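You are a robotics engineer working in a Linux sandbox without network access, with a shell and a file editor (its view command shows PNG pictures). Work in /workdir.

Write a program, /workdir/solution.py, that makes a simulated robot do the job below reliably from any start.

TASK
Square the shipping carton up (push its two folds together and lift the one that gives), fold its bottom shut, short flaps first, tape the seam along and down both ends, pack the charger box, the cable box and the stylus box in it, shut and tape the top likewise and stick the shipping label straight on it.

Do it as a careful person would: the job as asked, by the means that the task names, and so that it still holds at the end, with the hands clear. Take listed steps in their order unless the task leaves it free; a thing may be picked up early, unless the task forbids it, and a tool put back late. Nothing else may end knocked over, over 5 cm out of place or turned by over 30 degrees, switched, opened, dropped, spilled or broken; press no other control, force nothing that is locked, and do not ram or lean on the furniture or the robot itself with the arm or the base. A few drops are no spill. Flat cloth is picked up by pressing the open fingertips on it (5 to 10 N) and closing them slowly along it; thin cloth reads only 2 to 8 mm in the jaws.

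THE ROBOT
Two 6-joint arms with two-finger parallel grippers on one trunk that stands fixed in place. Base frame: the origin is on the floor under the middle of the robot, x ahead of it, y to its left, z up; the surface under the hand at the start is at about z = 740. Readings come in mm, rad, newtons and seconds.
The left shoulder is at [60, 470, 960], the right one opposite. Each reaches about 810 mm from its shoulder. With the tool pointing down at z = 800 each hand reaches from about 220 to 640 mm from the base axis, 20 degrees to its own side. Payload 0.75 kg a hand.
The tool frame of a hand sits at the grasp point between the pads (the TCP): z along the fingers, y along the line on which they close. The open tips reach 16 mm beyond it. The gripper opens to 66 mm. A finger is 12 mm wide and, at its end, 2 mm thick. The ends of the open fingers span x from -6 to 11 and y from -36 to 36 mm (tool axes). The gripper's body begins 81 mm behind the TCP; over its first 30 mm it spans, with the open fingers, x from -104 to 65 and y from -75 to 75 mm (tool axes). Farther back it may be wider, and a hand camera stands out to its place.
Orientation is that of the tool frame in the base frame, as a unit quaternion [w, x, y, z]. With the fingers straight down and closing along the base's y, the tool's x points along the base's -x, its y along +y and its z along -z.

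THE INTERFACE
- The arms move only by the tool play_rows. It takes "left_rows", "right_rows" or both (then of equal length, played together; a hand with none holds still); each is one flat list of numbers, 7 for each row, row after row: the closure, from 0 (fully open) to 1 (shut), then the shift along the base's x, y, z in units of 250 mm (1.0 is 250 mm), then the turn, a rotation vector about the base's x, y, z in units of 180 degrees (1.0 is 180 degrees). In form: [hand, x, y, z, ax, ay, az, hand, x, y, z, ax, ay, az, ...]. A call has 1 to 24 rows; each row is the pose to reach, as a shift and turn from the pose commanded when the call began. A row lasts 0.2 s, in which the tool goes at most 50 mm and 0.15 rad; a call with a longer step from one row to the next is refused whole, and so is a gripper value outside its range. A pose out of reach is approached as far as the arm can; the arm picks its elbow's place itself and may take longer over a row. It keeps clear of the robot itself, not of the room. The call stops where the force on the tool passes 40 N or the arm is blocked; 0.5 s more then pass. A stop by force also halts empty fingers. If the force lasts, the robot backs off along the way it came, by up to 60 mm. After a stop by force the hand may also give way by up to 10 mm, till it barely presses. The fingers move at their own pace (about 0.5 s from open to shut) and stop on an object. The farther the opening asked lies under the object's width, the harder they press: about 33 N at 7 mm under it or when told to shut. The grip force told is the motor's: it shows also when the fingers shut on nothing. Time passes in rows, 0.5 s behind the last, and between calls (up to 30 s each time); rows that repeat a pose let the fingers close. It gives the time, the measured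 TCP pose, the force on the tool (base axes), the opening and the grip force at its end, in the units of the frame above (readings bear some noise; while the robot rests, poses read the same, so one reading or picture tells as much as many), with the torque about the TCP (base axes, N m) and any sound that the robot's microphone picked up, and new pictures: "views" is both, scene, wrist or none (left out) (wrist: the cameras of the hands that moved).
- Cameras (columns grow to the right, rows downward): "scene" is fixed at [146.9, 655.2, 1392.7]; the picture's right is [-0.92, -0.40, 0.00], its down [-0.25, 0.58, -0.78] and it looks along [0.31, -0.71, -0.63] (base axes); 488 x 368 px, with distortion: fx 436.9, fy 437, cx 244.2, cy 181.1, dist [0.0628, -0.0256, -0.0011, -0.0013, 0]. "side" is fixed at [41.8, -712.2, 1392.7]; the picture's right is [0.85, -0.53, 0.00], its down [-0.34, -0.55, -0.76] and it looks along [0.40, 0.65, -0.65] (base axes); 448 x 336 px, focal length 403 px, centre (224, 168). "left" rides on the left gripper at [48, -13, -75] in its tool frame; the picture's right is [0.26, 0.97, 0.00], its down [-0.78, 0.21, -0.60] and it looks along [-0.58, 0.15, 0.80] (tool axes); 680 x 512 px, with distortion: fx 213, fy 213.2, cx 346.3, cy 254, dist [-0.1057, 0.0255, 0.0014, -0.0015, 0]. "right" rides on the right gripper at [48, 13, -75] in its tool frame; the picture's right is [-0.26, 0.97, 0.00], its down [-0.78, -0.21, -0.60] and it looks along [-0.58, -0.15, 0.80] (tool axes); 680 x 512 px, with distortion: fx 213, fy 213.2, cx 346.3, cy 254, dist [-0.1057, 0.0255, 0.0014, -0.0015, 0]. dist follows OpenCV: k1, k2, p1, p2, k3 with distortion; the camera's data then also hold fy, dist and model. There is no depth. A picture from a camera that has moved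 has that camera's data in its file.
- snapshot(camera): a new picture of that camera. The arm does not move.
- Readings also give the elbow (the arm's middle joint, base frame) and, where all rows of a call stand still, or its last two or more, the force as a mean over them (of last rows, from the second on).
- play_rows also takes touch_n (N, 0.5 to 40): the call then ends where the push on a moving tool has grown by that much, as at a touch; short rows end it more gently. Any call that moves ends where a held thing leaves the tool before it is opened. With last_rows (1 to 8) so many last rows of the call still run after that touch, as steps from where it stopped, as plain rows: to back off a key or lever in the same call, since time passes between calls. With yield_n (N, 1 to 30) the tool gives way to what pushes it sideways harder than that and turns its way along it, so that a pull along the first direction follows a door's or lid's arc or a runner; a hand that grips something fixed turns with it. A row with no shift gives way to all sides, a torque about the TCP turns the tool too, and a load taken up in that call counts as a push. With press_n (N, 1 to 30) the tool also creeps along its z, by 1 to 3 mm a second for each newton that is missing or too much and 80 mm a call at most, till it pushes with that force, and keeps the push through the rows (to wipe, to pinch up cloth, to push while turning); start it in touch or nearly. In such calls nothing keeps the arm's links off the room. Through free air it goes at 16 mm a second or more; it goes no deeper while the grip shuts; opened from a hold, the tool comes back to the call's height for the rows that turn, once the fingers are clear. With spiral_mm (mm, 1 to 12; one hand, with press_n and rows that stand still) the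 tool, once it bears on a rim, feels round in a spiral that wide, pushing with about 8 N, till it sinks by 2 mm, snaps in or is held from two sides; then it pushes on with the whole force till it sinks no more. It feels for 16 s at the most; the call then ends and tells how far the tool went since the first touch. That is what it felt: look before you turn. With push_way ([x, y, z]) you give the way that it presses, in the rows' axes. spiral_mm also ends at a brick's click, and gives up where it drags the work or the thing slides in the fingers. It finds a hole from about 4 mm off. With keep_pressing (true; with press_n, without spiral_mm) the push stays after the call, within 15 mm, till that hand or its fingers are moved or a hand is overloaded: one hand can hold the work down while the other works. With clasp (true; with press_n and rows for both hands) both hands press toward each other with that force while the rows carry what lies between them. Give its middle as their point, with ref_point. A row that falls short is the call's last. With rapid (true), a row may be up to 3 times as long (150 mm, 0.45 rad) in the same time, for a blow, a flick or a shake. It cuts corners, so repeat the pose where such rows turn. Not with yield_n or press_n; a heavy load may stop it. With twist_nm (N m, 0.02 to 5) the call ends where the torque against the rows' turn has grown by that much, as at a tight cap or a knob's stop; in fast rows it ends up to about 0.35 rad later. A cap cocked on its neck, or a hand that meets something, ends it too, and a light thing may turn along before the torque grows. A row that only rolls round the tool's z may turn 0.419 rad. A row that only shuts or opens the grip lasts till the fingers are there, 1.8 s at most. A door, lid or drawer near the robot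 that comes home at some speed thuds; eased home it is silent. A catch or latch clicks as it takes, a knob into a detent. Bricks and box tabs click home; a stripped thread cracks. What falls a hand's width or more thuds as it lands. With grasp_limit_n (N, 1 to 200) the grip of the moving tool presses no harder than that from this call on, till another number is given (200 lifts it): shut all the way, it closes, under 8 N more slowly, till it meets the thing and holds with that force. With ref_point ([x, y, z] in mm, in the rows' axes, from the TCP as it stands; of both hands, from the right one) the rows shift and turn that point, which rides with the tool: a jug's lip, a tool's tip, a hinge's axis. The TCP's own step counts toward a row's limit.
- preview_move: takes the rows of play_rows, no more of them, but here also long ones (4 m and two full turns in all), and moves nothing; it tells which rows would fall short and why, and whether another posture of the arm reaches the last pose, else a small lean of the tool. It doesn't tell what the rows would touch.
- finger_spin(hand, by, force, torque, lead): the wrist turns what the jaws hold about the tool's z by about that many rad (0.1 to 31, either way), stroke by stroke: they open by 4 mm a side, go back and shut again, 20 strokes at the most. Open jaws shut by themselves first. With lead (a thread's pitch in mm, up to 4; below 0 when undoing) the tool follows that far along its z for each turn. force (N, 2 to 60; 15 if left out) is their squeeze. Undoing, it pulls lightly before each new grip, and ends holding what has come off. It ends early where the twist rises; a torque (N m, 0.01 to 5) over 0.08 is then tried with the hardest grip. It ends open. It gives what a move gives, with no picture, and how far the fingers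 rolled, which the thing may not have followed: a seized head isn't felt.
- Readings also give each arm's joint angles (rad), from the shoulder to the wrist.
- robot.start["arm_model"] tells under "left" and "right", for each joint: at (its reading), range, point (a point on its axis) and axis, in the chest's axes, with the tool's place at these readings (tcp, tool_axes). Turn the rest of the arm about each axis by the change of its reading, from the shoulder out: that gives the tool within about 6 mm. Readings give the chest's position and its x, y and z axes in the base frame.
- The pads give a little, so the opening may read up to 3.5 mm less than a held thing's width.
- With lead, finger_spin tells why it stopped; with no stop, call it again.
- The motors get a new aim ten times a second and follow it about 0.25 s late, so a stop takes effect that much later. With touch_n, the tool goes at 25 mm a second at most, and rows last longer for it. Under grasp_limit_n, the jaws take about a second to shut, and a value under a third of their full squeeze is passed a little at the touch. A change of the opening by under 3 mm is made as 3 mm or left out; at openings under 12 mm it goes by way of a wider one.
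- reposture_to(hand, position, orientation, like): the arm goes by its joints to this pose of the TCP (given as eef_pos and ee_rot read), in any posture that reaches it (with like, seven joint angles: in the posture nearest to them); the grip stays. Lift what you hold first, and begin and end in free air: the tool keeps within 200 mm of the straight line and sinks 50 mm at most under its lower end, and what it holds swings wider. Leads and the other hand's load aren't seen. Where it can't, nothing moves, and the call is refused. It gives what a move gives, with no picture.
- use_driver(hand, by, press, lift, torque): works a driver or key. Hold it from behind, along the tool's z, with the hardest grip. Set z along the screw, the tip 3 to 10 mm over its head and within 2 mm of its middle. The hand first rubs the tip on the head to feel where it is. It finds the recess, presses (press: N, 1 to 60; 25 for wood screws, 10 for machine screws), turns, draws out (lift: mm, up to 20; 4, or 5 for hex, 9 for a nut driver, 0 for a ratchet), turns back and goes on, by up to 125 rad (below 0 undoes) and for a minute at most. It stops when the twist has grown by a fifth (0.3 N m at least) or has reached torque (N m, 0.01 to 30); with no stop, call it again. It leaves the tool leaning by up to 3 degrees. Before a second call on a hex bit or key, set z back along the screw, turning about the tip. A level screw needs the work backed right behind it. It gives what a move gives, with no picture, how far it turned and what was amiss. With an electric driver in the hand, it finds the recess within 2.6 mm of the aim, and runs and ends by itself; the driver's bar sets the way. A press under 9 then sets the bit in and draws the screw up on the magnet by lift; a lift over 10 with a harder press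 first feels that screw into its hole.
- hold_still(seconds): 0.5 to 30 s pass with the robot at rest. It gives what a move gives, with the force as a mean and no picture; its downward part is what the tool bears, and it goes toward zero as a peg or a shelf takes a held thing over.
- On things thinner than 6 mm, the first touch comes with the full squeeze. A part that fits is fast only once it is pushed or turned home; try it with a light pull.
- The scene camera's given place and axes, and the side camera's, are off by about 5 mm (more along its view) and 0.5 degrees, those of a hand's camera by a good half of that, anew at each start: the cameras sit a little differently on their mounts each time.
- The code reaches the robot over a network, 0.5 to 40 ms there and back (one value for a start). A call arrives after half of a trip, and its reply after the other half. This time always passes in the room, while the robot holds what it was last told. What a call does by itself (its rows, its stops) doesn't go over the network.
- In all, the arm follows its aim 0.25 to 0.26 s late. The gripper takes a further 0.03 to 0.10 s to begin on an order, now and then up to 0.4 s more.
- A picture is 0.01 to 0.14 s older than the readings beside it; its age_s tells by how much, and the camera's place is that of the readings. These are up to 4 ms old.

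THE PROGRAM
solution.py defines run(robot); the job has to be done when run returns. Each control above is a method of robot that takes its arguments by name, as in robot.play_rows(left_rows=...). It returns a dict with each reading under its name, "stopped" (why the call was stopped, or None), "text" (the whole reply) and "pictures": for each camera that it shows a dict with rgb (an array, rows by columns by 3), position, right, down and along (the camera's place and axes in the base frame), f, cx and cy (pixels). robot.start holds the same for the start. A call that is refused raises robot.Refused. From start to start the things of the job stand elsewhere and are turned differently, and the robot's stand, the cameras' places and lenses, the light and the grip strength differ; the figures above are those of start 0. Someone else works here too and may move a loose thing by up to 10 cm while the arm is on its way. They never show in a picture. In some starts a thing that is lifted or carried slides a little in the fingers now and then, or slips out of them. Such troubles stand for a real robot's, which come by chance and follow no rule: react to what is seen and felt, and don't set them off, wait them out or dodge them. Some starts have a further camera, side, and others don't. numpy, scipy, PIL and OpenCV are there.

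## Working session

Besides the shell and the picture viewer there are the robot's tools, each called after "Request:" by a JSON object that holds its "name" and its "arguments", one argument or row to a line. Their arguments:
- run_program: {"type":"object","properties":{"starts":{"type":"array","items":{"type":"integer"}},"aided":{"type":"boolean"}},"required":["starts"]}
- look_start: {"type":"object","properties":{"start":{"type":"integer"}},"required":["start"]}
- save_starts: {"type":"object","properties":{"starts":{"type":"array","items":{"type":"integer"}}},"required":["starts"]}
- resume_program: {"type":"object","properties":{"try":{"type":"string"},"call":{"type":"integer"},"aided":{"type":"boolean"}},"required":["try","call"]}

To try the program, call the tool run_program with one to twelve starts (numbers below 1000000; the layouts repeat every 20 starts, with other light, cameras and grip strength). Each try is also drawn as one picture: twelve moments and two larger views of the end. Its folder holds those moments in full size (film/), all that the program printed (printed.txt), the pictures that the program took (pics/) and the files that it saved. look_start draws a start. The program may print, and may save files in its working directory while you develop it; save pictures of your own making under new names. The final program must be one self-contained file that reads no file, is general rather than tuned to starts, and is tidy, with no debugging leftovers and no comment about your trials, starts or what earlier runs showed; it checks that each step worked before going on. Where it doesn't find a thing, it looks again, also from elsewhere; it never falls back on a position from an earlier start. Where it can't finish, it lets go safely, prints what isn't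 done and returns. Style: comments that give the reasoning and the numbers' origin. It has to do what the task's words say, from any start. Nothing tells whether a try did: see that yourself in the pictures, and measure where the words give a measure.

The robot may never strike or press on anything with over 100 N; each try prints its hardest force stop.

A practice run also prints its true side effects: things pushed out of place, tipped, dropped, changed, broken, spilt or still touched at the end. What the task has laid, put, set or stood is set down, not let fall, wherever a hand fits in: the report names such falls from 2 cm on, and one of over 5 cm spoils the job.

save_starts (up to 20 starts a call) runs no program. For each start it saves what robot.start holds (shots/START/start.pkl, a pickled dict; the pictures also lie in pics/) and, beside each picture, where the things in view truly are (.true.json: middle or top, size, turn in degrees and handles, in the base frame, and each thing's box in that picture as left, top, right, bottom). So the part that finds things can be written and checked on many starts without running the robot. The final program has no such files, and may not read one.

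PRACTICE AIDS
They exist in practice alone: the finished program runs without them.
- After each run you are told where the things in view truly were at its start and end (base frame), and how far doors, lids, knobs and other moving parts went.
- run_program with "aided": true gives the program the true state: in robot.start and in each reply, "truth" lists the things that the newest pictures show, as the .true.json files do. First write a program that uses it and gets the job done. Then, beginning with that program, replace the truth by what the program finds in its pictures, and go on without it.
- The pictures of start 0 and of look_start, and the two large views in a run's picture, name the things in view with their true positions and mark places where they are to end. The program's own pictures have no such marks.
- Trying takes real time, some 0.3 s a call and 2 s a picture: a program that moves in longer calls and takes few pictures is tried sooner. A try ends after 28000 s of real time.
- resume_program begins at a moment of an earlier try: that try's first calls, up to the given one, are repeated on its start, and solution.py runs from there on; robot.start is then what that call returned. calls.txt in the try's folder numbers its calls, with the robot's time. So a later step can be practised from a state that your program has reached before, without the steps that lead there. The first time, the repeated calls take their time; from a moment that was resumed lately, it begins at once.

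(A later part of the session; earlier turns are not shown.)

```bash
cd /workdir && ./o | tail -40 && wc -l src/*.py exp/*.py && cat go && cat o
```

```text
runs/080_start0
== 0 finding the things
15 [0.8 2.5 1.1 1.1 1.8 1.4 0.4 1.  2.3 0.7 0.7 2.5 1.4 1. ]
   fixed scene [ 0.2 -0.7 -0.1  0.4  0.  -0.1]
   fixed side [ 1.1  3.6 -0.2 -0.4  0.1 -0.3]
   label share 0.65
   gun share 0.70
   stylus box share 0.41
   cable box share 0.80
   charger box share 0.77
Traceback (most recent call last):
  File "solution.py", line 2205, in run
    try: main(g,S)
         ~~~~^^^^^
  File "solution.py", line 2262, in main
    t=time.process_time(); print('==',k,STEPS[k][0]); STEPS[k][1](job); print('   cpu %.0f'%(time.process_time()-t),end=' '); checkpoint(job,k+1)
                                                      ~~~~~~~~~~~^^^^^
  File "solution.py", line 2297, in g
    if RECORD or sys.exc_info()[0]: record(job,name,SEEN,args=[getattr(x,'name',x) for x in a],arms={h:dict(vars(job.rig.arms[h])) for h in HANDS},**S)
                                    ~~~~~~^^^^^^^^^^^^^^^^^^^^^^^^^^^^^^^^^^^^^^^^^^^^^^^^^^^^^^^^^^^^^^^^^^^^^^^^^^^^^^^^^^^^^^^^^^^^^^^^^^^^^^^^^^^^^
TypeError: record() got multiple values for argument 'job'
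   169 src/10_geom.py
   325 src/20_motion.py
   212 src/30_view.py
   133 src/40_calibrate.py
    63 src/45_carton.py
   197 src/50_see.py
    72 src/55_see_carton.py
    28 src/56_see_held.py
   120 src/58_sight.py
   142 src/60_boxes.py
   330 src/70_form.py
   200 src/80_tape.py
    57 src/85_label.py
   113 src/90_run.py
    71 exp/aid.py
    78 exp/base.py
    42 exp/base2.py
    48 exp/chk.py
    17 exp/e1.py
    15 exp/e10.py
    19 exp/e11.py
    10 exp/e12.py
    13 exp/e13.py
    26 exp/e14.py
    14 exp/e15.py
    31 exp/e16.py
    39 exp/e17.py
    31 exp/e18.py
    17 exp/e19.py
    20 exp/e2.py
    19 exp/e20.py
    24 exp/e21.py
     8 exp/e22.py
    16 exp/e23.py
    14 exp/e24.py
    10 exp/e25.py
    11 exp/e26.py
    16 exp/e27.py
    13 exp/e28.py
    15 exp/e29.py
    26 exp/e3.py
    22 exp/e30.py
    19 exp/e4.py
     9 exp/e5.py
    20 exp/e6.py
     9 exp/e7.py
    16 exp/e8.py
    17 exp/e9.py
    16 exp/go.py
    86 exp/h.py
    26 exp/kin.py
     9 exp/t_carton.py
    18 exp/t_survey.py
    14 exp/x1.py
    18 exp/x2.py
  3123 total
#!/bin/bash
# go LAST [state.pkl] : build the pipeline (steps < LAST) with the logging harness (real perception)
cd /workdir
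{ cat src/*.py exp/h.py exp/go.py exp/chk.py $MORE; echo "LAST=$1"; python3 -c "
import sys
print('STATE=',repr(open(sys.argv[1],'rb').read()) if len(sys.argv)>1 else None)" $2; } > solution.py
python3 -m py_compile solution.py && rm -rf __pycache__
#!/bin/bash
cd /workdir; D=$(ls -d runs/* | tail -1); echo $D; cat $D/out.txt
```

```bash
cd /workdir && cat src/10_geom.py src/20_motion.py
```

```text
import functools
import itertools

import numpy as np
import cv2
from scipy import ndimage, optimize
from scipy.spatial.transform import Rotation

HANDS = ("left", "right")
TABLE = 740.0                   # height of the table top (task sheet)
EX, EY, EZ = np.eye(3)


class Failed(Exception):
    """A step did not work and cannot be put right."""


# ------------------------------------------------------------------ geometry
# Poses are 4 x 4 matrices in mm; angles in the task's steps are in degrees.

def vec(*a):
    return np.array(a, float)


def unit(v):
    return np.asarray(v, float) / np.linalg.norm(v)


def pose(p=(0, 0, 0), rot=None):
    t = np.eye(4)
    t[:3, 3] = p
    if rot is not None:
        t[:3, :3] = rot
    return t


def shift(x, y, z):
    return pose((x, y, z))


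def rot_of(v):
    return cv2.Rodrigues(np.asarray(v, float))[0]


def rotvec(rot):
    return Rotation.from_matrix(rot[:3, :3]).as_rotvec()


def turn(axis, degrees, about=(0, 0, 0)):
    rot = rot_of(unit(axis) * np.radians(degrees))
    return pose(np.asarray(about, float) - rot @ about, rot)


def inv(t):
    return pose(-t[:3, :3].T @ t[:3, 3], t[:3, :3].T)


def at(t, points):
    return np.asarray(points, float) @ t[:3, :3].T + t[:3, 3]


def moved(t, d):
    return pose(t[:3, 3] + d, t[:3, :3])


def aim(p, z, y):
    """Tool pose at p with the fingers along z, closing as nearly along y as can be."""
    z = unit(z)
    y = unit(y - z * np.dot(y, z))
    return pose(p, np.column_stack([np.cross(y, z), y, z]))


def flat_pose(x, y, yaw, z=TABLE):
    return shift(x, y, z) @ turn(EZ, yaw)


def yaw_of(t):
    return np.degrees(np.arctan2(t[1, 0], t[0, 0]))


def wrap(degrees, period=360.0):
    return (degrees + period / 2) % period - period / 2


def gap(a, b):
    """Distance in mm and angle in rad between two poses."""
    cos = (np.sum(a[:3, :3] * b[:3, :3]) - 1) / 2
    return np.linalg.norm(a[:3, 3] - b[:3, 3]), np.arccos(np.clip(cos, -1, 1))


def blend(a, b, s):
    step = rot_of(s * rotvec(b[:3, :3] @ a[:3, :3].T))
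    return pose(a[:3, 3] + s * (b[:3, 3] - a[:3, 3]), step @ a[:3, :3])


def nudged(t, d):
    """The pose shifted by d[:3] and turned about its own origin by the rotation vector d[3:]."""
    return pose(t[:3, 3] + d[:3], rot_of(d[3:6]) @ t[:3, :3])


def offset(a, b):
    """The six numbers that nudge a into b."""
    return np.r_[b[:3, 3] - a[:3, 3], rotvec(b[:3, :3] @ a[:3, :3].T)]


# ---------------------------------------------------------------- kinematics
# Link lengths and joint ranges as robot.start["arm_model"] gives them; its third joint is fixed.

SIDE = {"left": -1, "right": 1}
UPPER_OUT, UPPER, FOREARM, HAND = 60.0, 300.0, 300.0, 199.7
# Two ranges are cut short: the elbow stays out of the room behind the robot, and bent, since near the
# stretched arm the joints' friction reads as 40 N on the tool.
LIMITS = np.array([[-3.054, 3.054], [-0.9, 1.221], [0.6, 3.106],
                   [-3.054, 3.054], [-1.832, 2.199], [-3.054, 3.054]])
TOOL_AXES = np.array([[0, 0, 1.0], [0, 1, 0], [-1, 0, 0]])


def tipped(p, heading, dip, roll=0, tip=(4, 0, 16)):
    """Tool pose that has its point tip at p; at roll 0 the jaws are level and the camera is underneath."""
    return pose(p) @ turn(EZ, heading) @ turn(EY, dip) @ pose(rot=TOOL_AXES) @ turn(EZ, roll) @ pose(-vec(*tip))


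def shoulder(hand):
    return vec(60, -470 * SIDE[hand], 960)


def spin(axis, a):
    c, s = np.cos(a), np.sin(a)
    return np.array([[[1, 0, 0], [0, c, -s], [0, s, c]], [[c, 0, s], [0, 1, 0], [-s, 0, c]],
                     [[c, -s, 0], [s, c, 0], [0, 0, 1]]][axis])


def chain(hand, q):
    """Tool pose, the six joint axes and a point on each."""
    s, top = SIDE[hand], shoulder(hand)
    waist = spin(2, s * q[0])
    elbow = top + waist @ spin(1, q[1]) @ (UPPER_OUT, 0, UPPER)
    fore = waist @ spin(1, q[1] + q[2] - np.pi / 2)
    wrist = elbow + FOREARM * fore[:, 0]
    rolled = fore @ spin(0, s * q[3])
    last = rolled @ spin(1, q[4]) @ spin(0, s * q[5])
    axes = np.array([s * EZ, waist[:, 1], waist[:, 1], s * fore[:, 0], rolled[:, 1], s * last[:, 0]])
    points = np.array([top, top, elbow, wrist, wrist, wrist])
    return pose(wrist + HAND * last[:, 0], last @ TOOL_AXES), axes, points


def forward(hand, q):
    return chain(hand, q)[0]


def jacobian(hand, q):
    tool, axes, points = chain(hand, q)
    return np.vstack([np.cross(axes, tool[:3, 3] - points).T, axes.T])


def inverse(hand, tool, flip=False):
    """Joint angles with the elbow up; beyond reach the elbow's angle comes out under its limit."""
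    s = SIDE[hand]
    w = tool[:3, 3] - HAND * tool[:3, 2] - shoulder(hand)
    heading, out = np.arctan2(w[1], w[0]), np.hypot(w[0], w[1])
    upper, crook = np.hypot(UPPER_OUT, UPPER), np.arctan2(UPPER_OUT, UPPER)
    cos = (w @ w - upper ** 2 - FOREARM ** 2) / (2 * upper * FOREARM)
    bend = np.arccos(np.clip(cos, -1, 1))
    lift = np.arctan2(out, w[2]) - crook - np.arctan2(FOREARM * np.sin(bend), upper + FOREARM * np.cos(bend))
    elbow = bend + crook if cos <= 1 else 1 - cos
    m = (spin(2, heading) @ spin(1, lift + bend + crook - np.pi / 2)).T @ tool[:3, :3] @ TOOL_AXES.T
    f = -1 if flip else 1
    return vec(s * heading, lift, elbow, s * np.arctan2(f * m[1, 0], -f * m[2, 0]),
               f * np.arccos(np.clip(m[0, 0], -1, 1)), s * np.arctan2(f * m[0, 1], f * m[0, 2]))


# ----------------------------------------------------------------------- arms
# The readings come from the motors. What truly holds differs from them by a fixed offset in each
# joint and a shift of the arm's foot, and the hand's camera sits a little off its place. All poses
# in the task's steps are true ones; Arm converts.

ROW_UNITS = vec(250, 250, 250, np.pi, np.pi, np.pi)
STICTION = vec(3, 10, 7.5, 4, 4, 3) / 1000       # rad that each joint trails its command, measured
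SAG = vec(0, 67, 15, 85, 85, 0) / 1e6            # rad for each mm of lever, measured


class Arm:
    def __init__(self, hand):
        self.hand = hand
        self.error = np.zeros(15)     # joint offsets (6), shift of the foot (3), camera mount (6)
        self.friction = STICTION
        self.opening = 66.0
        self.load = np.zeros((0, 4))  # balls round what the hand holds, in the tool frame

    def read(self, reply):
        w, x, y, z = reply[self.hand + "_ee_rot"]
        self.reading = pose(reply[self.hand + "_eef_pos"], Rotation.from_quat([x, y, z, w]).as_matrix())
        self.joints = np.array(reply[self.hand + "_joint angles"])[[0, 1, 3, 4, 5, 6]]
        self.force = np.array(reply[self.hand + "_force"])
        self.width = reply[self.hand + "_opening"]

    def forget(self):
        """At the start and after a stop the rows count from the command that holds the arm where it is."""
        self.q, self.way = self.joints, np.zeros(6)
        self.sent = self.command(self.q)

    def true(self, q, error=None):
        error = self.error if error is None else error
        return moved(forward(self.hand, q + error[:6]), error[6:9])

    @property
    def tool(self):
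        """Where the tool truly is."""
        return self.true(self.joints) @ inv(forward(self.hand, self.joints)) @ self.reading

    @property
    def goal(self):
        """Where the tool was last told to be."""
        return self.true(self.q)

    def solve(self, tool, flip):
        return inverse(self.hand, moved(tool, -self.error[6:9]), flip) - self.error[:6]

    def trace(self, poses, q):
        """Joint angles along the poses, going on from q; angles run on past their limits."""
        path = []
        for tool in poses:
            both = [self.solve(tool, flip) for flip in (False, True)]
            both = [q + wrap(b - q, 2 * np.pi) for b in both]
            q = min(both, key=lambda b: np.abs(b - q).sum())
            path.append(q)

    def command(self, q, blocked=False, trim=0):
        """The pose to ask for so that the joints, which trail and sag, come to q; blocked ones do not turn."""
        if not blocked:
            self.way = np.clip(self.way + (q - self.q) / 0.002, -1, 1)
        self.q = q
        # Sag and the shoulder's friction grow with the lever (mm) of the weight beyond each joint.
        tool, axes, points = chain(self.hand, q)
        middles = np.tile((points[3] + tool[:3, 3]) / 2, (6, 1))
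        middles[1] = 0.35 * points[2] + 0.4 * points[3] + 0.25 * tool[:3, 3]
        lever = (np.cross(middles - points, -EZ) * axes).sum(1)
        self.friction = STICTION + vec(0, 23e-6, 0, 0, 0, 0) * np.abs(lever)
        return forward(self.hand, q + self.way * self.friction - SAG * lever + trim)

    def balls(self, q, opening=None):
        """Balls (x, y, z, radius) that cover the arm, its hand and its load."""
        half = (self.opening if opening is None else opening) / 2
        tool, _, points = chain(self.hand, q + self.error[:6])
        fingers = [(x, s * (half + y), z, r) for s in (-1, 1) for x, y, z, r in FINGER]
        local = np.vstack([fingers, BODY, (48, 13 * SIDE[self.hand], -80, 21), self.load])
        links = [points[3] + s * (points[2] - points[3]) for s in np.linspace(0, 1, 7)] + [(points[1] + points[2]) / 2]
        centres = np.vstack([at(tool, local[:, :3]), links]) + self.error[6:9]
        return np.c_[centres, np.r_[local[:, 3], 40, 40, 42, 42, 42, 45, 55, 55]]


# The gripper as balls in the tool frame, from the task sheet and from the hands' views of each other.
FINGER = [(2, 1, 12, 4), (3, 3, 0, 7), (5, 7, -18, 12), (8, 12, -42, 20), (6, 14, -68, 22)]
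BODY = [(-5, y, -100, 26) for y in (-56, -28, 0, 28, 56)] + [
    (-55, 0, -108, 28), (-82, 0, -108, 27), (0, 0, -135, 40), (0, 0, -170, 40)]


def block(frame, size, centre=(0, 0, 0)):
    """An obstacle: the inverse of its pose and half its size."""
    return inv(frame @ pose(centre)), np.asarray(size, float) / 2


def clearance(balls, blocks, others=None):
    """The least gap between the balls and the blocks or the other balls."""
    frames, halves = np.array([b[0] for b in blocks]), np.array([b[1] for b in blocks])
    out = np.abs(balls[:, :3] @ frames[:, :3, :3].transpose(0, 2, 1) + frames[:, None, :3, 3]) - halves[:, None]
    gaps = np.linalg.norm(np.maximum(out, 0), axis=2) + np.minimum(out.max(2), 0) - balls[:, 3]
    if others is None:
        return gaps.min()
    apart = np.linalg.norm(balls[:, None, :3] - others[:, :3], axis=2) - balls[:, 3:] - others[:, 3]
    return min(gaps.min(), apart.min())


def slack(path):
    """How far the joints stay from their limits, in rad."""
    return min((path - LIMITS[:, 0]).min(), (LIMITS[:, 1] - path).min())


def densify(waypoints, mm, rad):
    """Straight lines through the waypoints ({hand: poses}) in steps that all hands take together."""
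    lists = list(waypoints.values())
    out = [[] for _ in lists]
    for i in range(1, len(lists[0])):
        steps = int(max(max(np.divide(gap(w[i - 1], w[i]), (mm, rad))) for w in lists)) + 1
        for rows, w in zip(out, lists):
            rows += [blend(w[i - 1], w[i], (k + 1) / steps) for k in range(steps)]
    return dict(zip(waypoints, out))


def between(a, b, rad):
    steps = int(np.abs((b - a) * (2, 2, 1.5, 1, 1, 0.7)).max() / rad) + 1
    return [a + (b - a) * (k + 1) / steps for k in range(steps)]


def find_way(start, goal, free):
    """Joint waypoints from start to goal by two random trees that grow together (RRT-Connect)."""
    def open_line(a, b):
        return all(free(q) for q in between(a, b, 0.05))

    if open_line(start, goal):
        return [start, goal]
    random = np.random.default_rng(0)
    trees = [[[start]], [[goal]]]
    for round_ in range(1500):
        spread = vec(0.4, 0.5, 0.5, 0.6, 0.6, 0.6) * (0.5 + round_ / 150)
        target = start + (goal - start) * random.uniform(-0.1, 1.1) + random.normal(size=6) * spread
        target = np.clip(target, LIMITS[:, 0] + 0.1, LIMITS[:, 1] - 0.1)
        ends = []
        for tree in trees[::1 if round_ % 2 else -1]:
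            branch = min(tree, key=lambda b: np.abs(b[-1] - target).sum())
            reached = list(itertools.takewhile(free, between(branch[-1], target, 0.05)))
            if not reached:
                break
            tree.append(branch + [reached[-1]])
            ends.append(reached[-1])
            target = reached[-1]
        if len(ends) == 2 and np.allclose(*ends):
            way = trees[0][-1] + trees[1][-1][-2::-1]
            way = [start] + [q for a, b in zip(way, way[1:]) for q in between(a, b, 0.3)]
            short = [0]
            while short[-1] < len(way) - 1:
                short.append(next((k for k in range(len(way) - 1, short[-1] + 1, -1)
                                   if open_line(way[short[-1]], way[k])), short[-1] + 1))
            return [way[k] for k in short]
    raise Failed("no free way for the arm")


class Rig:
    """Both arms, and the things that they have to keep clear of."""

    def __init__(self, robot):
        self.robot = robot
        self.arms = {hand: Arm(hand) for hand in HANDS}
        self.fixed = {name: View(picture).camera for name, picture in robot.start["pictures"].items() if name not in HANDS}
        self.take(robot.start)
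        for arm in self.arms.values():
            arm.forget()
        # The robot's platform has its top at z = 833 and its front at x = 175.
        self.things = {"table": [block(shift(400, 0, TABLE - 100), (3000, 3000, 200))],
                       "robot": [block(shift(0, 0, 815), (350, 1240, 40))]
                       + [block(pose(shoulder(h)), (190, 190, 200), (0, 0, -60)) for h in HANDS]}

    def take(self, reply):
        self.reply = reply
        for arm in self.arms.values():
            arm.read(reply)

    def other(self, hand):
        return self.arms[HANDS[hand == "left"]]

    def blocks(self, ignore=()):
        return [b for name, group in self.things.items() if name not in ignore for b in group]

    def room(self, hand, q, ignore=(), opening=None):
        """The gap between this arm at q and all else."""
        other = self.other(hand)
        return clearance(self.arms[hand].balls(q, opening)[:-2], self.blocks(ignore),
                         None if "arm" in ignore else other.balls(other.q))

    def play(self, paths, rest=0, blocked=False, **options):
        """Run joint paths of equal length. False if the robot stopped on the way."""
        return self.send({hand: [self.arms[hand].command(q, blocked) for q in paths[hand]] for hand in paths}, rest, **options)

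    def send(self, commands, rest=0, **options):
        arms = [self.arms[hand] for hand in commands]
        rows = densify({arm.hand: [arm.sent] + commands[arm.hand] for arm in arms}, 48, 0.145)
        rows = {hand: poses + poses[-1:] * rest for hand, poses in rows.items()}
        for first in range(0, len(rows[arms[0].hand]), 24):
            part = {a.hand + "_rows": [float(x) for t in rows[a.hand][first:first + 24]
                                       for x in (1 - a.opening / 66, *offset(a.sent, t) / ROW_UNITS)] for a in arms}
            self.take(self.robot.play_rows(**part, **options))
            if self.reply["stopped"]:
                for arm in self.arms.values():
                    arm.forget()
                return False
            if "out of reach" in self.reply["text"]:
                # The call has ended at a pose that is not told; a move to where it is makes it known.
                for arm in arms:
                    self.reposture(arm.hand, arm.joints)
                return False
            for arm in arms:
                arm.sent = rows[arm.hand][first:first + 24][-1]
        return True

    def line(self, waypoints, speed=100, rest=0, **options):
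        """Straight lines through true poses ({hand: pose or poses}), at about this speed in mm/s."""
        waypoints = {hand: [self.arms[hand].goal] + list(np.reshape(w, (-1, 4, 4))) for hand, w in waypoints.items()}
        paths = {hand: self.arms[hand].trace(poses, self.arms[hand].q)
                 for hand, poses in densify(waypoints, speed / 5, min(speed / 1200, 0.12)).items()}
        if min(slack(path) for path in paths.values()) < -0.01:
            raise Failed("a move lies out of the arm's reach")
        return self.play(paths, rest, **options)

    def settle(self, *hands, within=1.5, tries=3):
        """Take out what the joints still lack; only for hands that touch nothing."""
        for _ in range(tries):
            commands = {}
            for arm in (a for a in map(self.arms.get, hands) if gap(a.tool, a.goal)[0] > within):
                # Friction swallows small reversals, so a joint that went too far backs off and comes the same way again.
                q, lack = arm.q, arm.q - arm.trace([arm.tool], arm.q)[0]
                again = (np.abs(lack) > 0.001) & (lack * arm.way < np.abs(lack))
                back = arm.command(q - np.where(arm.way < 0, -0.005, 0.005) * again, trim=lack)
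                commands[arm.hand] = [back] * 3 + [arm.command(q, trim=lack)]
            if not commands or not self.send(commands):
                return
            # Rows are relative, so counting from the plain command keeps the correction for later moves.
            for arm in map(self.arms.get, commands):
                arm.sent = arm.command(arm.q)

    def insist(self, *hands):
        """Ask once more for what soft joints under load have not given."""
        arms = [self.arms[hand] for hand in hands]
        self.move({a.hand: moved(a.goal, np.clip(a.goal[:3, 3] - a.tool[:3, 3], -18, 18)) for a in arms}, 60)

    def grip(self, openings, rest=0, **options):
        for hand, opening in openings.items():
            self.arms[hand].opening = opening
        return self.play({hand: [self.arms[hand].q] for hand in openings}, rest, **options)

    def rate(self, hand, poses, ignore=(), opening=None, enough=15):
        """The better wrist posture for a run of poses: (merit, first joint angles, least gap)."""
        arm = self.arms[hand]
        poses = [poses[0]] + densify({hand: poses}, 25, 0.15)[hand]
        best = (-np.inf, None, -np.inf)
        for flip in (False, True):
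            path = arm.trace(poses, arm.solve(poses[0], flip))
            spare = slack(path)
            if spare < 0.03 or np.abs(path[:, 4]).min() < 0.12:
                continue
            gap_ = min(self.room(hand, q, ignore, opening) for q in path)
            # A straight wrist swings round fast, so it costs merit, as do joints near their ends.
            swing = np.abs(np.diff(path[:, 3])).max(initial=0)
            merit = (min(gap_, enough) + 30 * min(spare, 0.25) - 60 * max(swing - 0.25, 0)
                     - 0.5 * np.abs(path[0] - arm.q).sum() - 2 * max(np.abs(path[:, 3]).max() - 1.6, 0))
            best = max(best, (merit, path[0], gap_), key=lambda b: b[0])
        return best

    def best(self, hand, runs, ignore=(), opening=None, enough=15):
        """Of several runs of poses the best one's number, its first joint angles and its least gap."""
        rated = [self.rate(hand, run, ignore, opening, enough) for run in runs]
        k = max(range(len(runs)), key=lambda k: rated[k][0])
        return k, rated[k][1], rated[k][2]

    def approach(self, hand, runs, ignore=(), least=0, opening=None):
        """Go to where the best of the runs begins; gives its number."""
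        k, q, gap_ = self.best(hand, runs, ignore, opening)
        print("   approach", hand, k, "of", len(runs), "gap %.0f" % gap_, q)
        if gap_ < least:
            raise Failed("the %s hand has no room" % hand)
        self.travel(hand, q)
        self.settle(hand)
        return k

    def move(self, waypoints, speed=100, rest=0, **options):
        """A line that nothing should stop."""
        if not self.line(waypoints, speed, rest, **options):
            raise Failed("a move was stopped (%s)" % (self.reply["stopped"] or "out of reach"))

    def travel(self, hand, goal, ignore=(), margin=30):
        """Go to joint angles, or to a pose, round all that is known to stand in the way."""
        arm = self.arms[hand]
        if np.ndim(goal) == 2:
            goal = self.rate(hand, [goal], ignore)[1]
            if goal is None:
                raise Failed("a place lies out of the arm's reach")
        if np.abs(goal - arm.q).max() < 0.01:
            return
        ends = [(arm.true(q), self.room(hand, q, ignore)) for q in (arm.q, goal)]

        def free(q):
            # The margin narrows toward an end that is itself close to something.
            tool = arm.true(q)
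            need = min(margin, *(gap_ - 2 + 0.15 * gap(tool, end)[0] for end, gap_ in ends))
            return self.room(hand, q, ignore) >= need

        way = find_way(arm.q, goal, free)
        path = [q for a, b in zip(way, way[1:]) for q in between(a, b, 0.11)]
        # Poses do not tell the wrist which way to bend on from straight; there it goes by its joints.
        straight = ndimage.binary_dilation([abs(q[4]) < 0.15 for q in path])
        for by_joints, run in itertools.groupby(zip(straight, path), key=lambda s: s[0]):
            run = [q for _, q in run]
            if not (all(self.reposture(hand, q) for q in run[::-6][::-1]) if by_joints else self.play({hand: run})):
                raise Failed("the %s arm did not get through" % hand)

    def reposture(self, hand, q):
        arm, tool = self.arms[hand], forward(hand, q)
        x, y, z, w = Rotation.from_matrix(tool[:3, :3]).as_quat()
        self.take(self.robot.reposture_to(hand=hand, position=tool[:3, 3].tolist(), orientation=[w, x, y, z],
                                          like=np.insert(q, 2, 0).tolist()))
        for stopped in self.arms.values() if self.reply["stopped"] else [arm]:
            stopped.forget()
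        arm.sent = arm.reading
        return not self.reply["stopped"]
```

```bash
cd /workdir && cat exp/h.py exp/go.py exp/chk.py && cat src/58_sight.py src/90_run.py
```

```text
import pickle,sys,json,time
np.set_printoptions(precision=1,suppress=True,linewidth=200)
class Rec:
    def __init__(s,robot): s.robot=robot; s.start=robot.start; s.log=[]; s.n=0; s.truth={}; s.upd(robot.start); s.Refused=robot.Refused
    def upd(s,r):
        for t in r.get('truth') or []:
            o=s.truth.get(t['name'])
            if o and RIG and t['name'] in('shipping carton','red tape gun','shipping label','label feeder','leaflet',*BOXES) and np.linalg.norm(np.subtract(t['centre'],o['centre']))>15 and abs(t['centre'][2]-o['centre'][2])<3 and 'right_eef_pos' in r and min(r['left_opening'],r['right_opening'])>-1 and min(np.linalg.norm(np.subtract(r[h+'_eef_pos'],t['centre'])) for h in HANDS)>(0 if t['name']!='shipping carton' else 0) and t['foot_top_z'][0]<745+75*('label' in t['name']): print('  #%d SLID'%s.n,t['name'],o['centre'],o['yaw'],'->',t['centre'],t['yaw'],'since',o['n'])
            s.truth[t['name']]=dict(t,n=s.n)
    def __getattr__(s,k):
        def f(**a):
            r=getattr(s.robot,k)(**a); s.n+=1; s.upd(r); d=dict(r); d.pop('pictures',None); d['n']=s.n; d['call']=k
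            if RIG: d['err']={h:RIG[0].arms[h].error.copy() for h in HANDS}
            s.log.append(d)
            if r.get('stopped'): print('  #%d STOP'%s.n,r['stopped'])
            for l in r['text'].split('\n'):
                if ('reach' in l or not l.startswith(('t:','heard','left','right','chest','truth','stopped','stops so far'))) and l.strip() and k!='snapshot': print('  #%d'%s.n,l[:200])
            return r
        return f
RIG=[]
def DOWN(*p): return aim(p,-EZ,EY)
def st(tag=''):
    g=RIG[0]; T=g.robot.truth; o='#%d %s'%(g.robot.n,tag)
    for h in HANDS:
        a=g.arms[h]; e=offset(a.goal,a.tool); o+=f" {h[0]}{a.tool[:3,3].round().astype(int)} e{e[:3].round().astype(int)} F{a.force.round().astype(int)} w{a.width:.0f}"
    c=T.get('shipping carton'); P='shipping carton '
    w=lambda n: '%d'%T[P+n]['now']+('' if T[P+n]['n']==g.robot.n else '?') if P+n in T else '-'
    if c: o+=f" C {np.array(c['centre']).astype(int)} y{c['yaw']:.0f} t{c['tilt']}{'' if c['n']==g.robot.n else '?'} wall {w('left wall')},{w('right wall')}"+''.join(' '+e[0]+':'+','.join(w(s+' '+e+' flap') for s in('left','right','front','back')) for e in('bottom','top'))
    print(o)
def snap(*cams):
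    for c in cams or ('scene',): RIG[0].robot.snapshot(camera=c)
def save(**k):
    g=RIG[0]; pickle.dump(dict(k,arms={h:dict(vars(g.arms[h])) for h in HANDS},things=g.things,fixed=g.fixed,n=g.robot.n+BASE[0],truth=g.robot.truth),open('state_%d.pkl'%(g.robot.n+BASE[0]),'wb')); print('saved at',g.robot.n+BASE[0])
BASE=[0]
def run(robot):
    R=Rec(robot); R.start=dict(R.start,pictures=R.start.get('pictures') or {}); g=Rig(R); RIG.append(g); so=sys.stdout; sys.stdout=open('out.txt','w'); S={}
    if STATE:
        S=pickle.loads(STATE); g.things=S['things']; g.fixed=S.get('fixed',g.fixed); BASE[0]=S['n']
        for k,t in S['truth'].items(): R.truth.setdefault(k,dict(t,n=-1))
        for h in HANDS:
            vars(g.arms[h]).update(S['arms'][h])
            if 'trim' in S['arms'][h]: del g.arms[h].trim; g.arms[h].sent=g.arms[h].command(g.arms[h].q)
    try: main(g,S)
    except Exception:
        import traceback; traceback.print_exc(file=sys.stdout); print('EXC',file=so)
    finally: sys.stdout.close(); sys.stdout=so; pickle.dump(R.log,open('log.pkl','wb'))
def tpose(name):
    t=RIG[0].robot.truth[name]; return flat_pose(t['centre'][0],t['centre'][1],t['yaw'],t['centre'][2])
def direction(heading,dip): return (turn(EZ,heading)@turn(EY,dip))[:3,0]
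def sr(tag=''):
    g=RIG[0]; a=g.arms['right']; e=offset(a.goal,a.tool); print(f"#{g.robot.n} {tag} r{a.tool[:3,3].round().astype(int)} e{e[:3].round().astype(int)} {np.degrees(e[3:]).round()} F{a.force.round().astype(int)} w{a.width:.1f}")
def flat_now():
    return tpose('shipping carton')@turn(EZ,90)@shift(0,-75,-2)
NAMES={NEAR:'front',FAR:'back',LEFT:'left',RIGHT:'right'}
def true_carton(guess,flipped=False,back=1):
    "fit the carton to the truth of the newest reply"
    R=RIG[0].robot; T={k[16:]:t for k,t in R.truth.items() if k.startswith('shipping carton') and t['n']>R.n-back}
    names={NEAR:'back',FAR:'front',LEFT:'left',RIGHT:'right'} if flipped else NAMES; ends=('top','bottom') if flipped else('bottom','top')
    c=Carton(guess.frame,guess.skew); c.flaps=guess.flaps.copy(); pts=[]
    for k,n in names.items():
        w='' if n=='front' else n+' wall'
        if w in T:
            pts.append((k,None,T[w]['centre']))
            if w: c.skew=(90-T[w]['now'] if n=='back' else T[w]['now']-90)
        for e in(0,1):
            f='%s %s flap'%(n,ends[e])
            if f in T: c.flaps[e,k]=T[f]['now']; pts.append((k,e,T[f]['centre']))
    def res(d):
        c.frame=nudged(guess.frame,d)
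        return np.concatenate([(c.wall(k) if e is None else c.flap(k,e)@shift(0,0,38))[:3,3]-p for k,e,p in pts]+[d[3:]*3])
    fit=optimize.least_squares(res,np.zeros(6)); r=res(fit.x); c.misfit=np.abs(r).max()
    return c
def cs(c,tag='',flipped=False,back=1):
    g=RIG[0]; c=true_carton(c,flipped,back); o='#%d %s'%(g.robot.n,tag)
    for h in HANDS:
        a=g.arms[h]; e=offset(a.goal,a.tool); o+=f" {h[0]} e{e[:3].round().astype(int)} F{a.force.round().astype(int)}"
    print(o,'C',c.frame[:3,3].round().astype(int),np.degrees(rotvec(c.frame)).round().astype(int),'skew %.0f'%c.skew,c.flaps.round().astype(int).tolist(),'mf%.0f'%c.misfit); return c
def true_gun():
    t=RIG[0].robot.truth['red tape gun']; c=np.array(t['centre'],float); h=np.array(t['handles'][0],float); d=unit(c-h)
    z=unit(np.cross(d,RIG[0].arms['right'].tool[:3,1])); x=turn(z,-10.6)[:3,:3]@d; R=np.column_stack([x,np.cross(z,x),z])
    return pose((c+h-R@(-93.5,-17.5,0))/2,R)
def ts(c,tag='',flipped=False):
    g=RIG[0]; heard=g.reply.get('heard'); c=true_carton(c,flipped); G=inv(c.frame)@true_gun(); a=g.arms['right']; e=offset(a.goal,a.tool)
    print('#%d'%g.robot.n,tag,'roller',(at(G,(142,-50,0))-(0,0,52.25)).round(),'phi %.0f lean %.0f'%(np.degrees(np.arctan2(G[1,0],-G[2,0])),np.degrees(np.arcsin(G[0,0]))),'play %.0f'%np.degrees(np.arcsin((inv(a.tool)@true_gun())[1,0])),'e',e[:3].round(),'C',c.frame[:2,3].round(),round(yaw_of(c.frame)),heard or '')
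    return c
def checkpoint(job,k):
    g=job.rig; d={a:b for a,b in vars(job).items() if a not in('rig','boxes','carton')}
    save(step=k,job=d,boxes={n:vars(b) for n,b in job.boxes.items()},carton=vars(job.carton) if hasattr(job,'carton') else None)
def restore(g,S):
    job=Job(g)
    if S:
        vars(job).update(S['job'])
        for n,b in S['boxes'].items(): vars(job.boxes[n]).update(b)
        if S['carton']: job.carton=Carton(None); vars(job.carton).update(S['carton'])
    return job
def main(g,S):
    job=restore(g,S)
    if S: snap()
    for k in range(S.get('step',0),LAST):
        t=time.process_time(); print('==',k,STEPS[k][0]); STEPS[k][1](job); print('   cpu %.0f'%(time.process_time()-t),end=' '); checkpoint(job,k+1)
    snap()

# ---- harness: real perception, errors against the truth are logged only
SEEN=[]; _look=look
def look(rig,name):
    v=_look(rig,name); SEEN.append(v); return v
def record(job,kind,views,**k):
    g=job.rig; V=[]
    for v in views:
        d={a:b for a,b in vars(v).items() if a not in('rgb','log','free','tones','likeness','grain','coarse','depth')}; d['png']=cv2.imencode('.png',v.rgb.astype(np.uint8))[1]; d['fpng']=cv2.imencode('.png',v.free)[1]; V.append(d)
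    with open('data.pkl','ab') as f: pickle.dump(dict(k,kind=kind,n=g.robot.n,views=V,truth=g.robot.truth),f)
def state_of(job):
    import copy; g=job.rig
    return copy.deepcopy(dict(job={a:b for a,b in vars(job).items() if a not in('rig','boxes','carton')},boxes={n:vars(b) for n,b in job.boxes.items()},carton=vars(job.carton) if hasattr(job,'carton') else None,things=g.things,fixed=g.fixed))
def _err(F,G,per=360): d=inv(G)@F; return 'err %.0f %.0f %.1f'%(d[0,3],d[1,3],wrap(yaw_of(d),per))
def _report(job,name,a):
    T=job.rig.robot.truth
    if not T: return ''
    if name=='survey': return 'front %.0f left %.0f '%(job.front,job.left_edge)+' | '.join([_err(job.flat,flat_now()),_err(job.gun,tpose('red tape gun')@shift(0,2,0)),_err(job.label,tpose('shipping label')@turn(EZ,90))]+[_err(b.frame,tpose(b.name),180) for b in job.boxes.values()])
    if name in('sight_box','find_box'): return _err(a[-1].frame,tpose(a[-1].name),180)+' '+str(a[-1].size)
    if name=='sight_flat': return _err(job.flat,flat_now())
    if name=='sight_gun': return _err(job.gun,tpose('red tape gun')@shift(0,2,0))
    if name=='sight_label': return _err(job.label,tpose('shipping label')@turn(EZ,90))
    if name=='sight_hold':
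        G=true_gun(); F=job.rig.arms['right'].tool@job.hold; return 'lean %.1f (%.1f) handle %s roller err %s'%(lean_of(job.hold),lean_of(inv(job.rig.arms['right'].tool)@G),at(job.hold,HANDLE).round(),(at(inv(G)@F,ROLLER)-ROLLER).round())
    if name=='sight_carton':
        c=job.carton; t=true_carton(c,job.upright,4); return '%s y%.0f err %s skew %.0f (%.0f) %s (%s)'%(c.frame[:3,3].round(),yaw_of(c.frame),(offset(t.frame,c.frame)*(1,1,1,57,57,57)).round().astype(int),c.skew,t.skew,c.flaps[0].round().astype(int),t.flaps[0].round().astype(int))
    return ''
def _wrap(name):
    f=globals()[name]
    def g(job,*a):
        SEEN.clear(); S=state_of(job)
        try: r=f(job,*a)
        finally:
            if RECORD or sys.exc_info()[0]: record(job,name,SEEN,args=[getattr(x,'name',x) for x in a],arms={h:dict(vars(job.rig.arms[h])) for h in HANDS},**S)
        try: print('#%d'%job.rig.robot.n,name,_report(job,name,a))
        except Exception as e: print('#%d'%job.rig.robot.n,name,'no report',repr(e))
        return r
    globals()[name]=g
RECORD=True
for _n in('survey','sight_box','find_box','sight_flat','sight_gun','sight_label','sight_hold','sight_carton','sight_held_label'): _wrap(_n)
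STEPS[0]=(STEPS[0][0],survey)
def watch_gun(job,tag):
    if job.rig.robot.truth: ts(job.carton,str(tuple(x if isinstance(x,str) else int(x) for x in tag)),job.upright)
def watch_label(job,tag):
    g=job.rig
    if not g.robot.truth: return
    t=g.robot.truth['shipping label']; a=g.arms['left']; c=true_carton(job.carton,True)
    print('#%d'%g.robot.n,tag,'e',offset(a.goal,a.tool)[:3].round(),'label',(at(inv(c.frame),t['centre'])-(0,0,TOP)).round(),'yaw',t['yaw']-round(yaw_of(c.frame)),'tilt',t['tilt'],np.array(t['foot_top_z'])-845,c.frame[:2,3].round())


# ------------------------------------------------------------------- looking

def survey_views(rig, attempt=0):
    """Views of the whole table; each further attempt takes them from other places."""
    views = []
    for hand, spots in (("right", ((330, -270, 80), (620, -250, 55), (420, -590, 80))),
                        ("left", ((300, 40, 88), (520, 40, 65), (380, 300, 85)))):
        park(rig, HANDS[hand == "left"])
        for x, y, dip in spots:
            target = vec(x + (0, 40, -40)[attempt], y + (0, 90, -90)[attempt], TABLE)
            gaze(rig, hand, target, (0, 20 * SIDE[hand]), (dip,), 340 if dip > 60 else 420, (0, 180))
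            views.append(look(rig, hand))
    park(rig, "left")
    return views + [look(rig, name) for name in rig.fixed]


def seek(job, name, spot, views=None):
    """Look over the table, again and again, till spot finds its thing in the views."""
    if not (views and spot(views)) and not any(spot(survey_views(job.rig, attempt)) for attempt in range(3)):
        raise Failed("the %s is not found" % name)


def table_top(job):
    return job.front, job.front + 600, -900, job.left_edge - 15


def survey(job):
    rig = job.rig
    # Till the things are found, the arms keep above the low ones and away from the leaflet at the back.
    rig.things["unknown"] = [block(shift(400, 0, TABLE), (1000, 2000, 180)), block(shift(780, -200, TABLE), (500, 1200, 540))]
    flat, views = calibrate(rig)
    job.lay_flat(flat)
    views += survey_views(rig)
    shade(job, views)
    find_table(job, views)
    seek(job, "leaflet", lambda v: spot_leaflet(job, v), views)
    seek(job, "label", lambda v: spot_label(job, v, table_top(job)), views)
    seek(job, "tape gun", lambda v: spot_gun(job, v, table_top(job)), views)
    for box in job.boxes.values():
        seek(job, box.name, lambda v: spot_box(job, v, table_top(job), box, [box.size]), views)
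    del rig.things["unknown"]


def sight_box(job, hand, box):
    """Is the box still under this hand? If so, its place is known more exactly."""
    return spot_box(job, [look(job.rig, hand)], around(box.frame, 110), box, [box.size])


def find_box(job, box):
    """A box that has fallen may lie on any face."""
    length, width, height = BOXES[box.name]
    sizes = [(length, width, height), (length, height, width)] + [(width, height, length)] * (length < 100)
    seek(job, box.name, lambda views: spot_box(job, views, table_top(job), box, sizes))


def sight_flat(job):
    rig = job.rig
    park(rig, "left")
    for reach, dip in ((130, 80), (250, 70), (250, 88)):
        gaze(rig, "right", job.flat[:3, 3], (0, 20), (dip,), 330, (0, 180))
        views = look_round(rig)
        shade(job, views, "carton")
        region = around(job.flat, reach)
        flat = find_flat(views[1], region[:2], region[2:], yaw_of(job.flat) + vec(-45, 46))
        flat, share = fit_lying(views, CARD, flat, lambda eye: flat_outline()[:10], (10, 6, 3))
        print('   flat share %.2f' % share)
        if share > 0.5:
            return job.lay_flat(flat)
    raise Failed("the flat carton is not found")


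def carton_views(job, hands, distance=350):
    """Views from all cameras; these hands first turn theirs to the carton."""
    middle = at(job.carton.frame, (0, 0, 25))
    for hand in hands:
        gaze(job.rig, hand, middle, np.array((65, 80)) * SIDE[hand], (45,), distance)
    views = look_round(job.rig)
    shade(job, views, "carton", "flaps", "worked flaps")
    return views


def sight_carton(job, hands=HANDS):
    for distance in (350, 400):
        views = carton_views(job, hands, distance)
        for wide in (False, True):
            carton, share = measure_carton(views, [job.carton], wide, job.taped)
            print('   carton share %.2f' % share)
            if share > 0.45:
                carton.flaps[UPPER_FLAPS] = 90 if job.taped else carton.flaps[UPPER_FLAPS]
                job.set_carton(carton)
                return views
    raise Failed("the carton is not found")


def sight_gun(job):
    if not spot_gun(job, [look(job.rig, "right")], around(job.gun, 200)):
        seek(job, "tape gun", lambda views: spot_gun(job, views, table_top(job)))


def sight_hold(job):
    view, tool = look(job.rig, "right"), job.rig.arms["right"].tool
    view.free[:] = 1
    gun, share = surest(fit_hold(view, swung(tool @ job.hold, vec(0, 0, 0, 0, lean, 0))) for lean in (0, -20))
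    print('   hold share %.2f' % share)
    if share < 0.4:
        raise Failed("the tape gun is not in the hand")
    set_hold(job, inv(tool) @ gun)


def sight_label(job, move=True):
    if move:
        gaze(job.rig, "left", job.label[:3, 3], (-20, -50), (65,), 170, (0, 180, 90, -90))
    if not spot_label(job, [look(job.rig, "left")], around(job.label, 170)):
        seek(job, "label", lambda views: spot_label(job, views, table_top(job)))


def sight_held_label(job):
    look_round(job.rig)


# -------------------------------------------------------------- the whole job

BOXES = {"stylus box": (160, 32, 22), "cable box": (96, 45, 24), "charger box": (80, 52, 36)}   # in packing order


class Box:
    def __init__(self, name):
        self.name, self.size, self.frame = name, BOXES[name], None

    def balls(self):
        length, width, _ = self.size
        return np.c_[at(self.frame, np.outer(np.linspace(width - length, length - width, 5) / 2, EX)), np.full(5, width / 2)]


class Job:
    """What is known of the things on the table; it keeps the arms' obstacles in step."""

    def __init__(self, rig):
        self.rig = rig
        self.boxes = {name: Box(name) for name in BOXES}
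        self.upright = False        # the carton has been turned on to its bottom
        self.taped = False          # tape holds its upper flaps shut

    def put(self, box, frame):
        box.frame = frame
        self.rig.things[box.name] = [block(frame, box.size)]

    def put_gun(self, frame):
        self.gun = frame
        self.rig.things["gun"] = [block(frame, (110, 110, 58), (38, 10, 0)), block(frame, (130, 55, 58), (90, -32, 0)),
                                  block(frame, (200, 24, 34), (-53, -17.5, 0))]

    def put_label(self, frame):
        self.label = frame
        self.rig.things["label"] = [block(frame, LABEL + (2,))]
        self.rig.things["feeder"] = [block(frame, (118, 120, 75), (26, 0, -37.5))]

    def put_leaflet(self, frame):
        self.rig.things["leaflet"] = [block(frame @ shift(0, s * 48, 133) @ turn(EX, s * 20), (420, 4, 282)) for s in (-1, 1)]

    def lay_flat(self, frame):
        self.flat = frame
        self.rig.things["carton"] = [block(frame, (254, 370, 24))]

    def set_carton(self, carton, worked=()):
        self.carton = carton
        blocks = carton.blocks()
        self.rig.things["carton"] = blocks[:4] + blocks[8:]
        self.rig.things["flaps"] = [blocks[4 + k] for k in range(4) if k not in worked]
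        self.rig.things["worked flaps"] = [blocks[4 + k] for k in worked]

    def holds(self, box):
        return self.upright and np.all(np.abs(at(inv(self.carton.frame), box.frame[:3, 3])) < (WIDE / 2, LONG / 2, TOP))


def squaring_room(job, flat):
    """The least gap that the hands and the carton have while it is squared here and stood up at the site."""
    rig, skip = job.rig, ("carton", "table", "arm", *BOXES)
    corners = [(x, y, 10) for x in (-117, 0, 117) for y in (-175, -60, 60, 175)] + [
        (x, y, z) for x in (-117, 117) for y in (-35, 100, 185, 280) for z in (60, 110, 150)]
    room = clearance(np.c_[at(flat, corners), np.full(len(corners), 10)], rig.blocks(skip))
    if min(at(flat, corners[:12])[:, 0]) < job.front - 20:
        return -np.inf
    for hand, runs, opening in (("left", pin_runs, 0), ("right", scoop_runs, 66),
                                ("right", lambda f: lift_runs(lying(f), job.site, -8), 24)):
        room = min(room, rig.best(hand, runs(flat), skip, opening)[2]) if room > 0 else room
    return room


def plan(job):
    """Choose the site, where the carton stands for all later work, and the place where it is squared."""
    job.site = flat_pose(max(385, job.front + 110), -212, 10)
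    places = [job.flat] + sorted((flat_pose(x, y, yaw) for x in range(300, 500, 20) for y in range(-350, -150, 20)
                                  for yaw in (-10, 0, 10)), key=lambda f: np.dot(gap(f, job.flat), (1, 150)))
    best = (-3, None)
    for place in places:
        best = max(best, (squaring_room(job, place), place), key=lambda b: b[0])
        if best[0] > 6:
            break
    if best[1] is None:
        raise Failed("no room to square the carton")
    return best


def make_room(job):
    room, place = plan(job)
    print('site', job.site[:2, 3], 'flat', job.flat[:2, 3], yaw_of(job.flat), 'place', place[:2, 3], yaw_of(place), room)
    clear_away(job, zones(place, job.site) + zones(job.flat, job.site)[:1])
    for _ in range(4):
        sight_flat(job)
        if squaring_room(job, job.flat) > min(room - 4, 2):
            return clear_away(job, zones(job.flat, job.site))
        park(job.rig, "left")
        drag(job, place)
    raise Failed("the flat carton did not come to its place")


def square(job):
    open_up(job, 2)
    sight_carton(job)


def finish(job):
    for hand in HANDS:
        park(job.rig, hand)


STEPS = [("finding the things", survey), ("making room", make_room), ("squaring the carton", square), ("standing it up", stand_up),
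         ("folding the bottom shut", fold_shut), ("taping the bottom", tape), ("turning it over", turn_over),
         ("opening the top", splay), ("packing", pack), ("folding the top shut", fold_shut), ("taping the top", tape),
         ("labelling", stick_label), ("clearing the hands", finish)]
```

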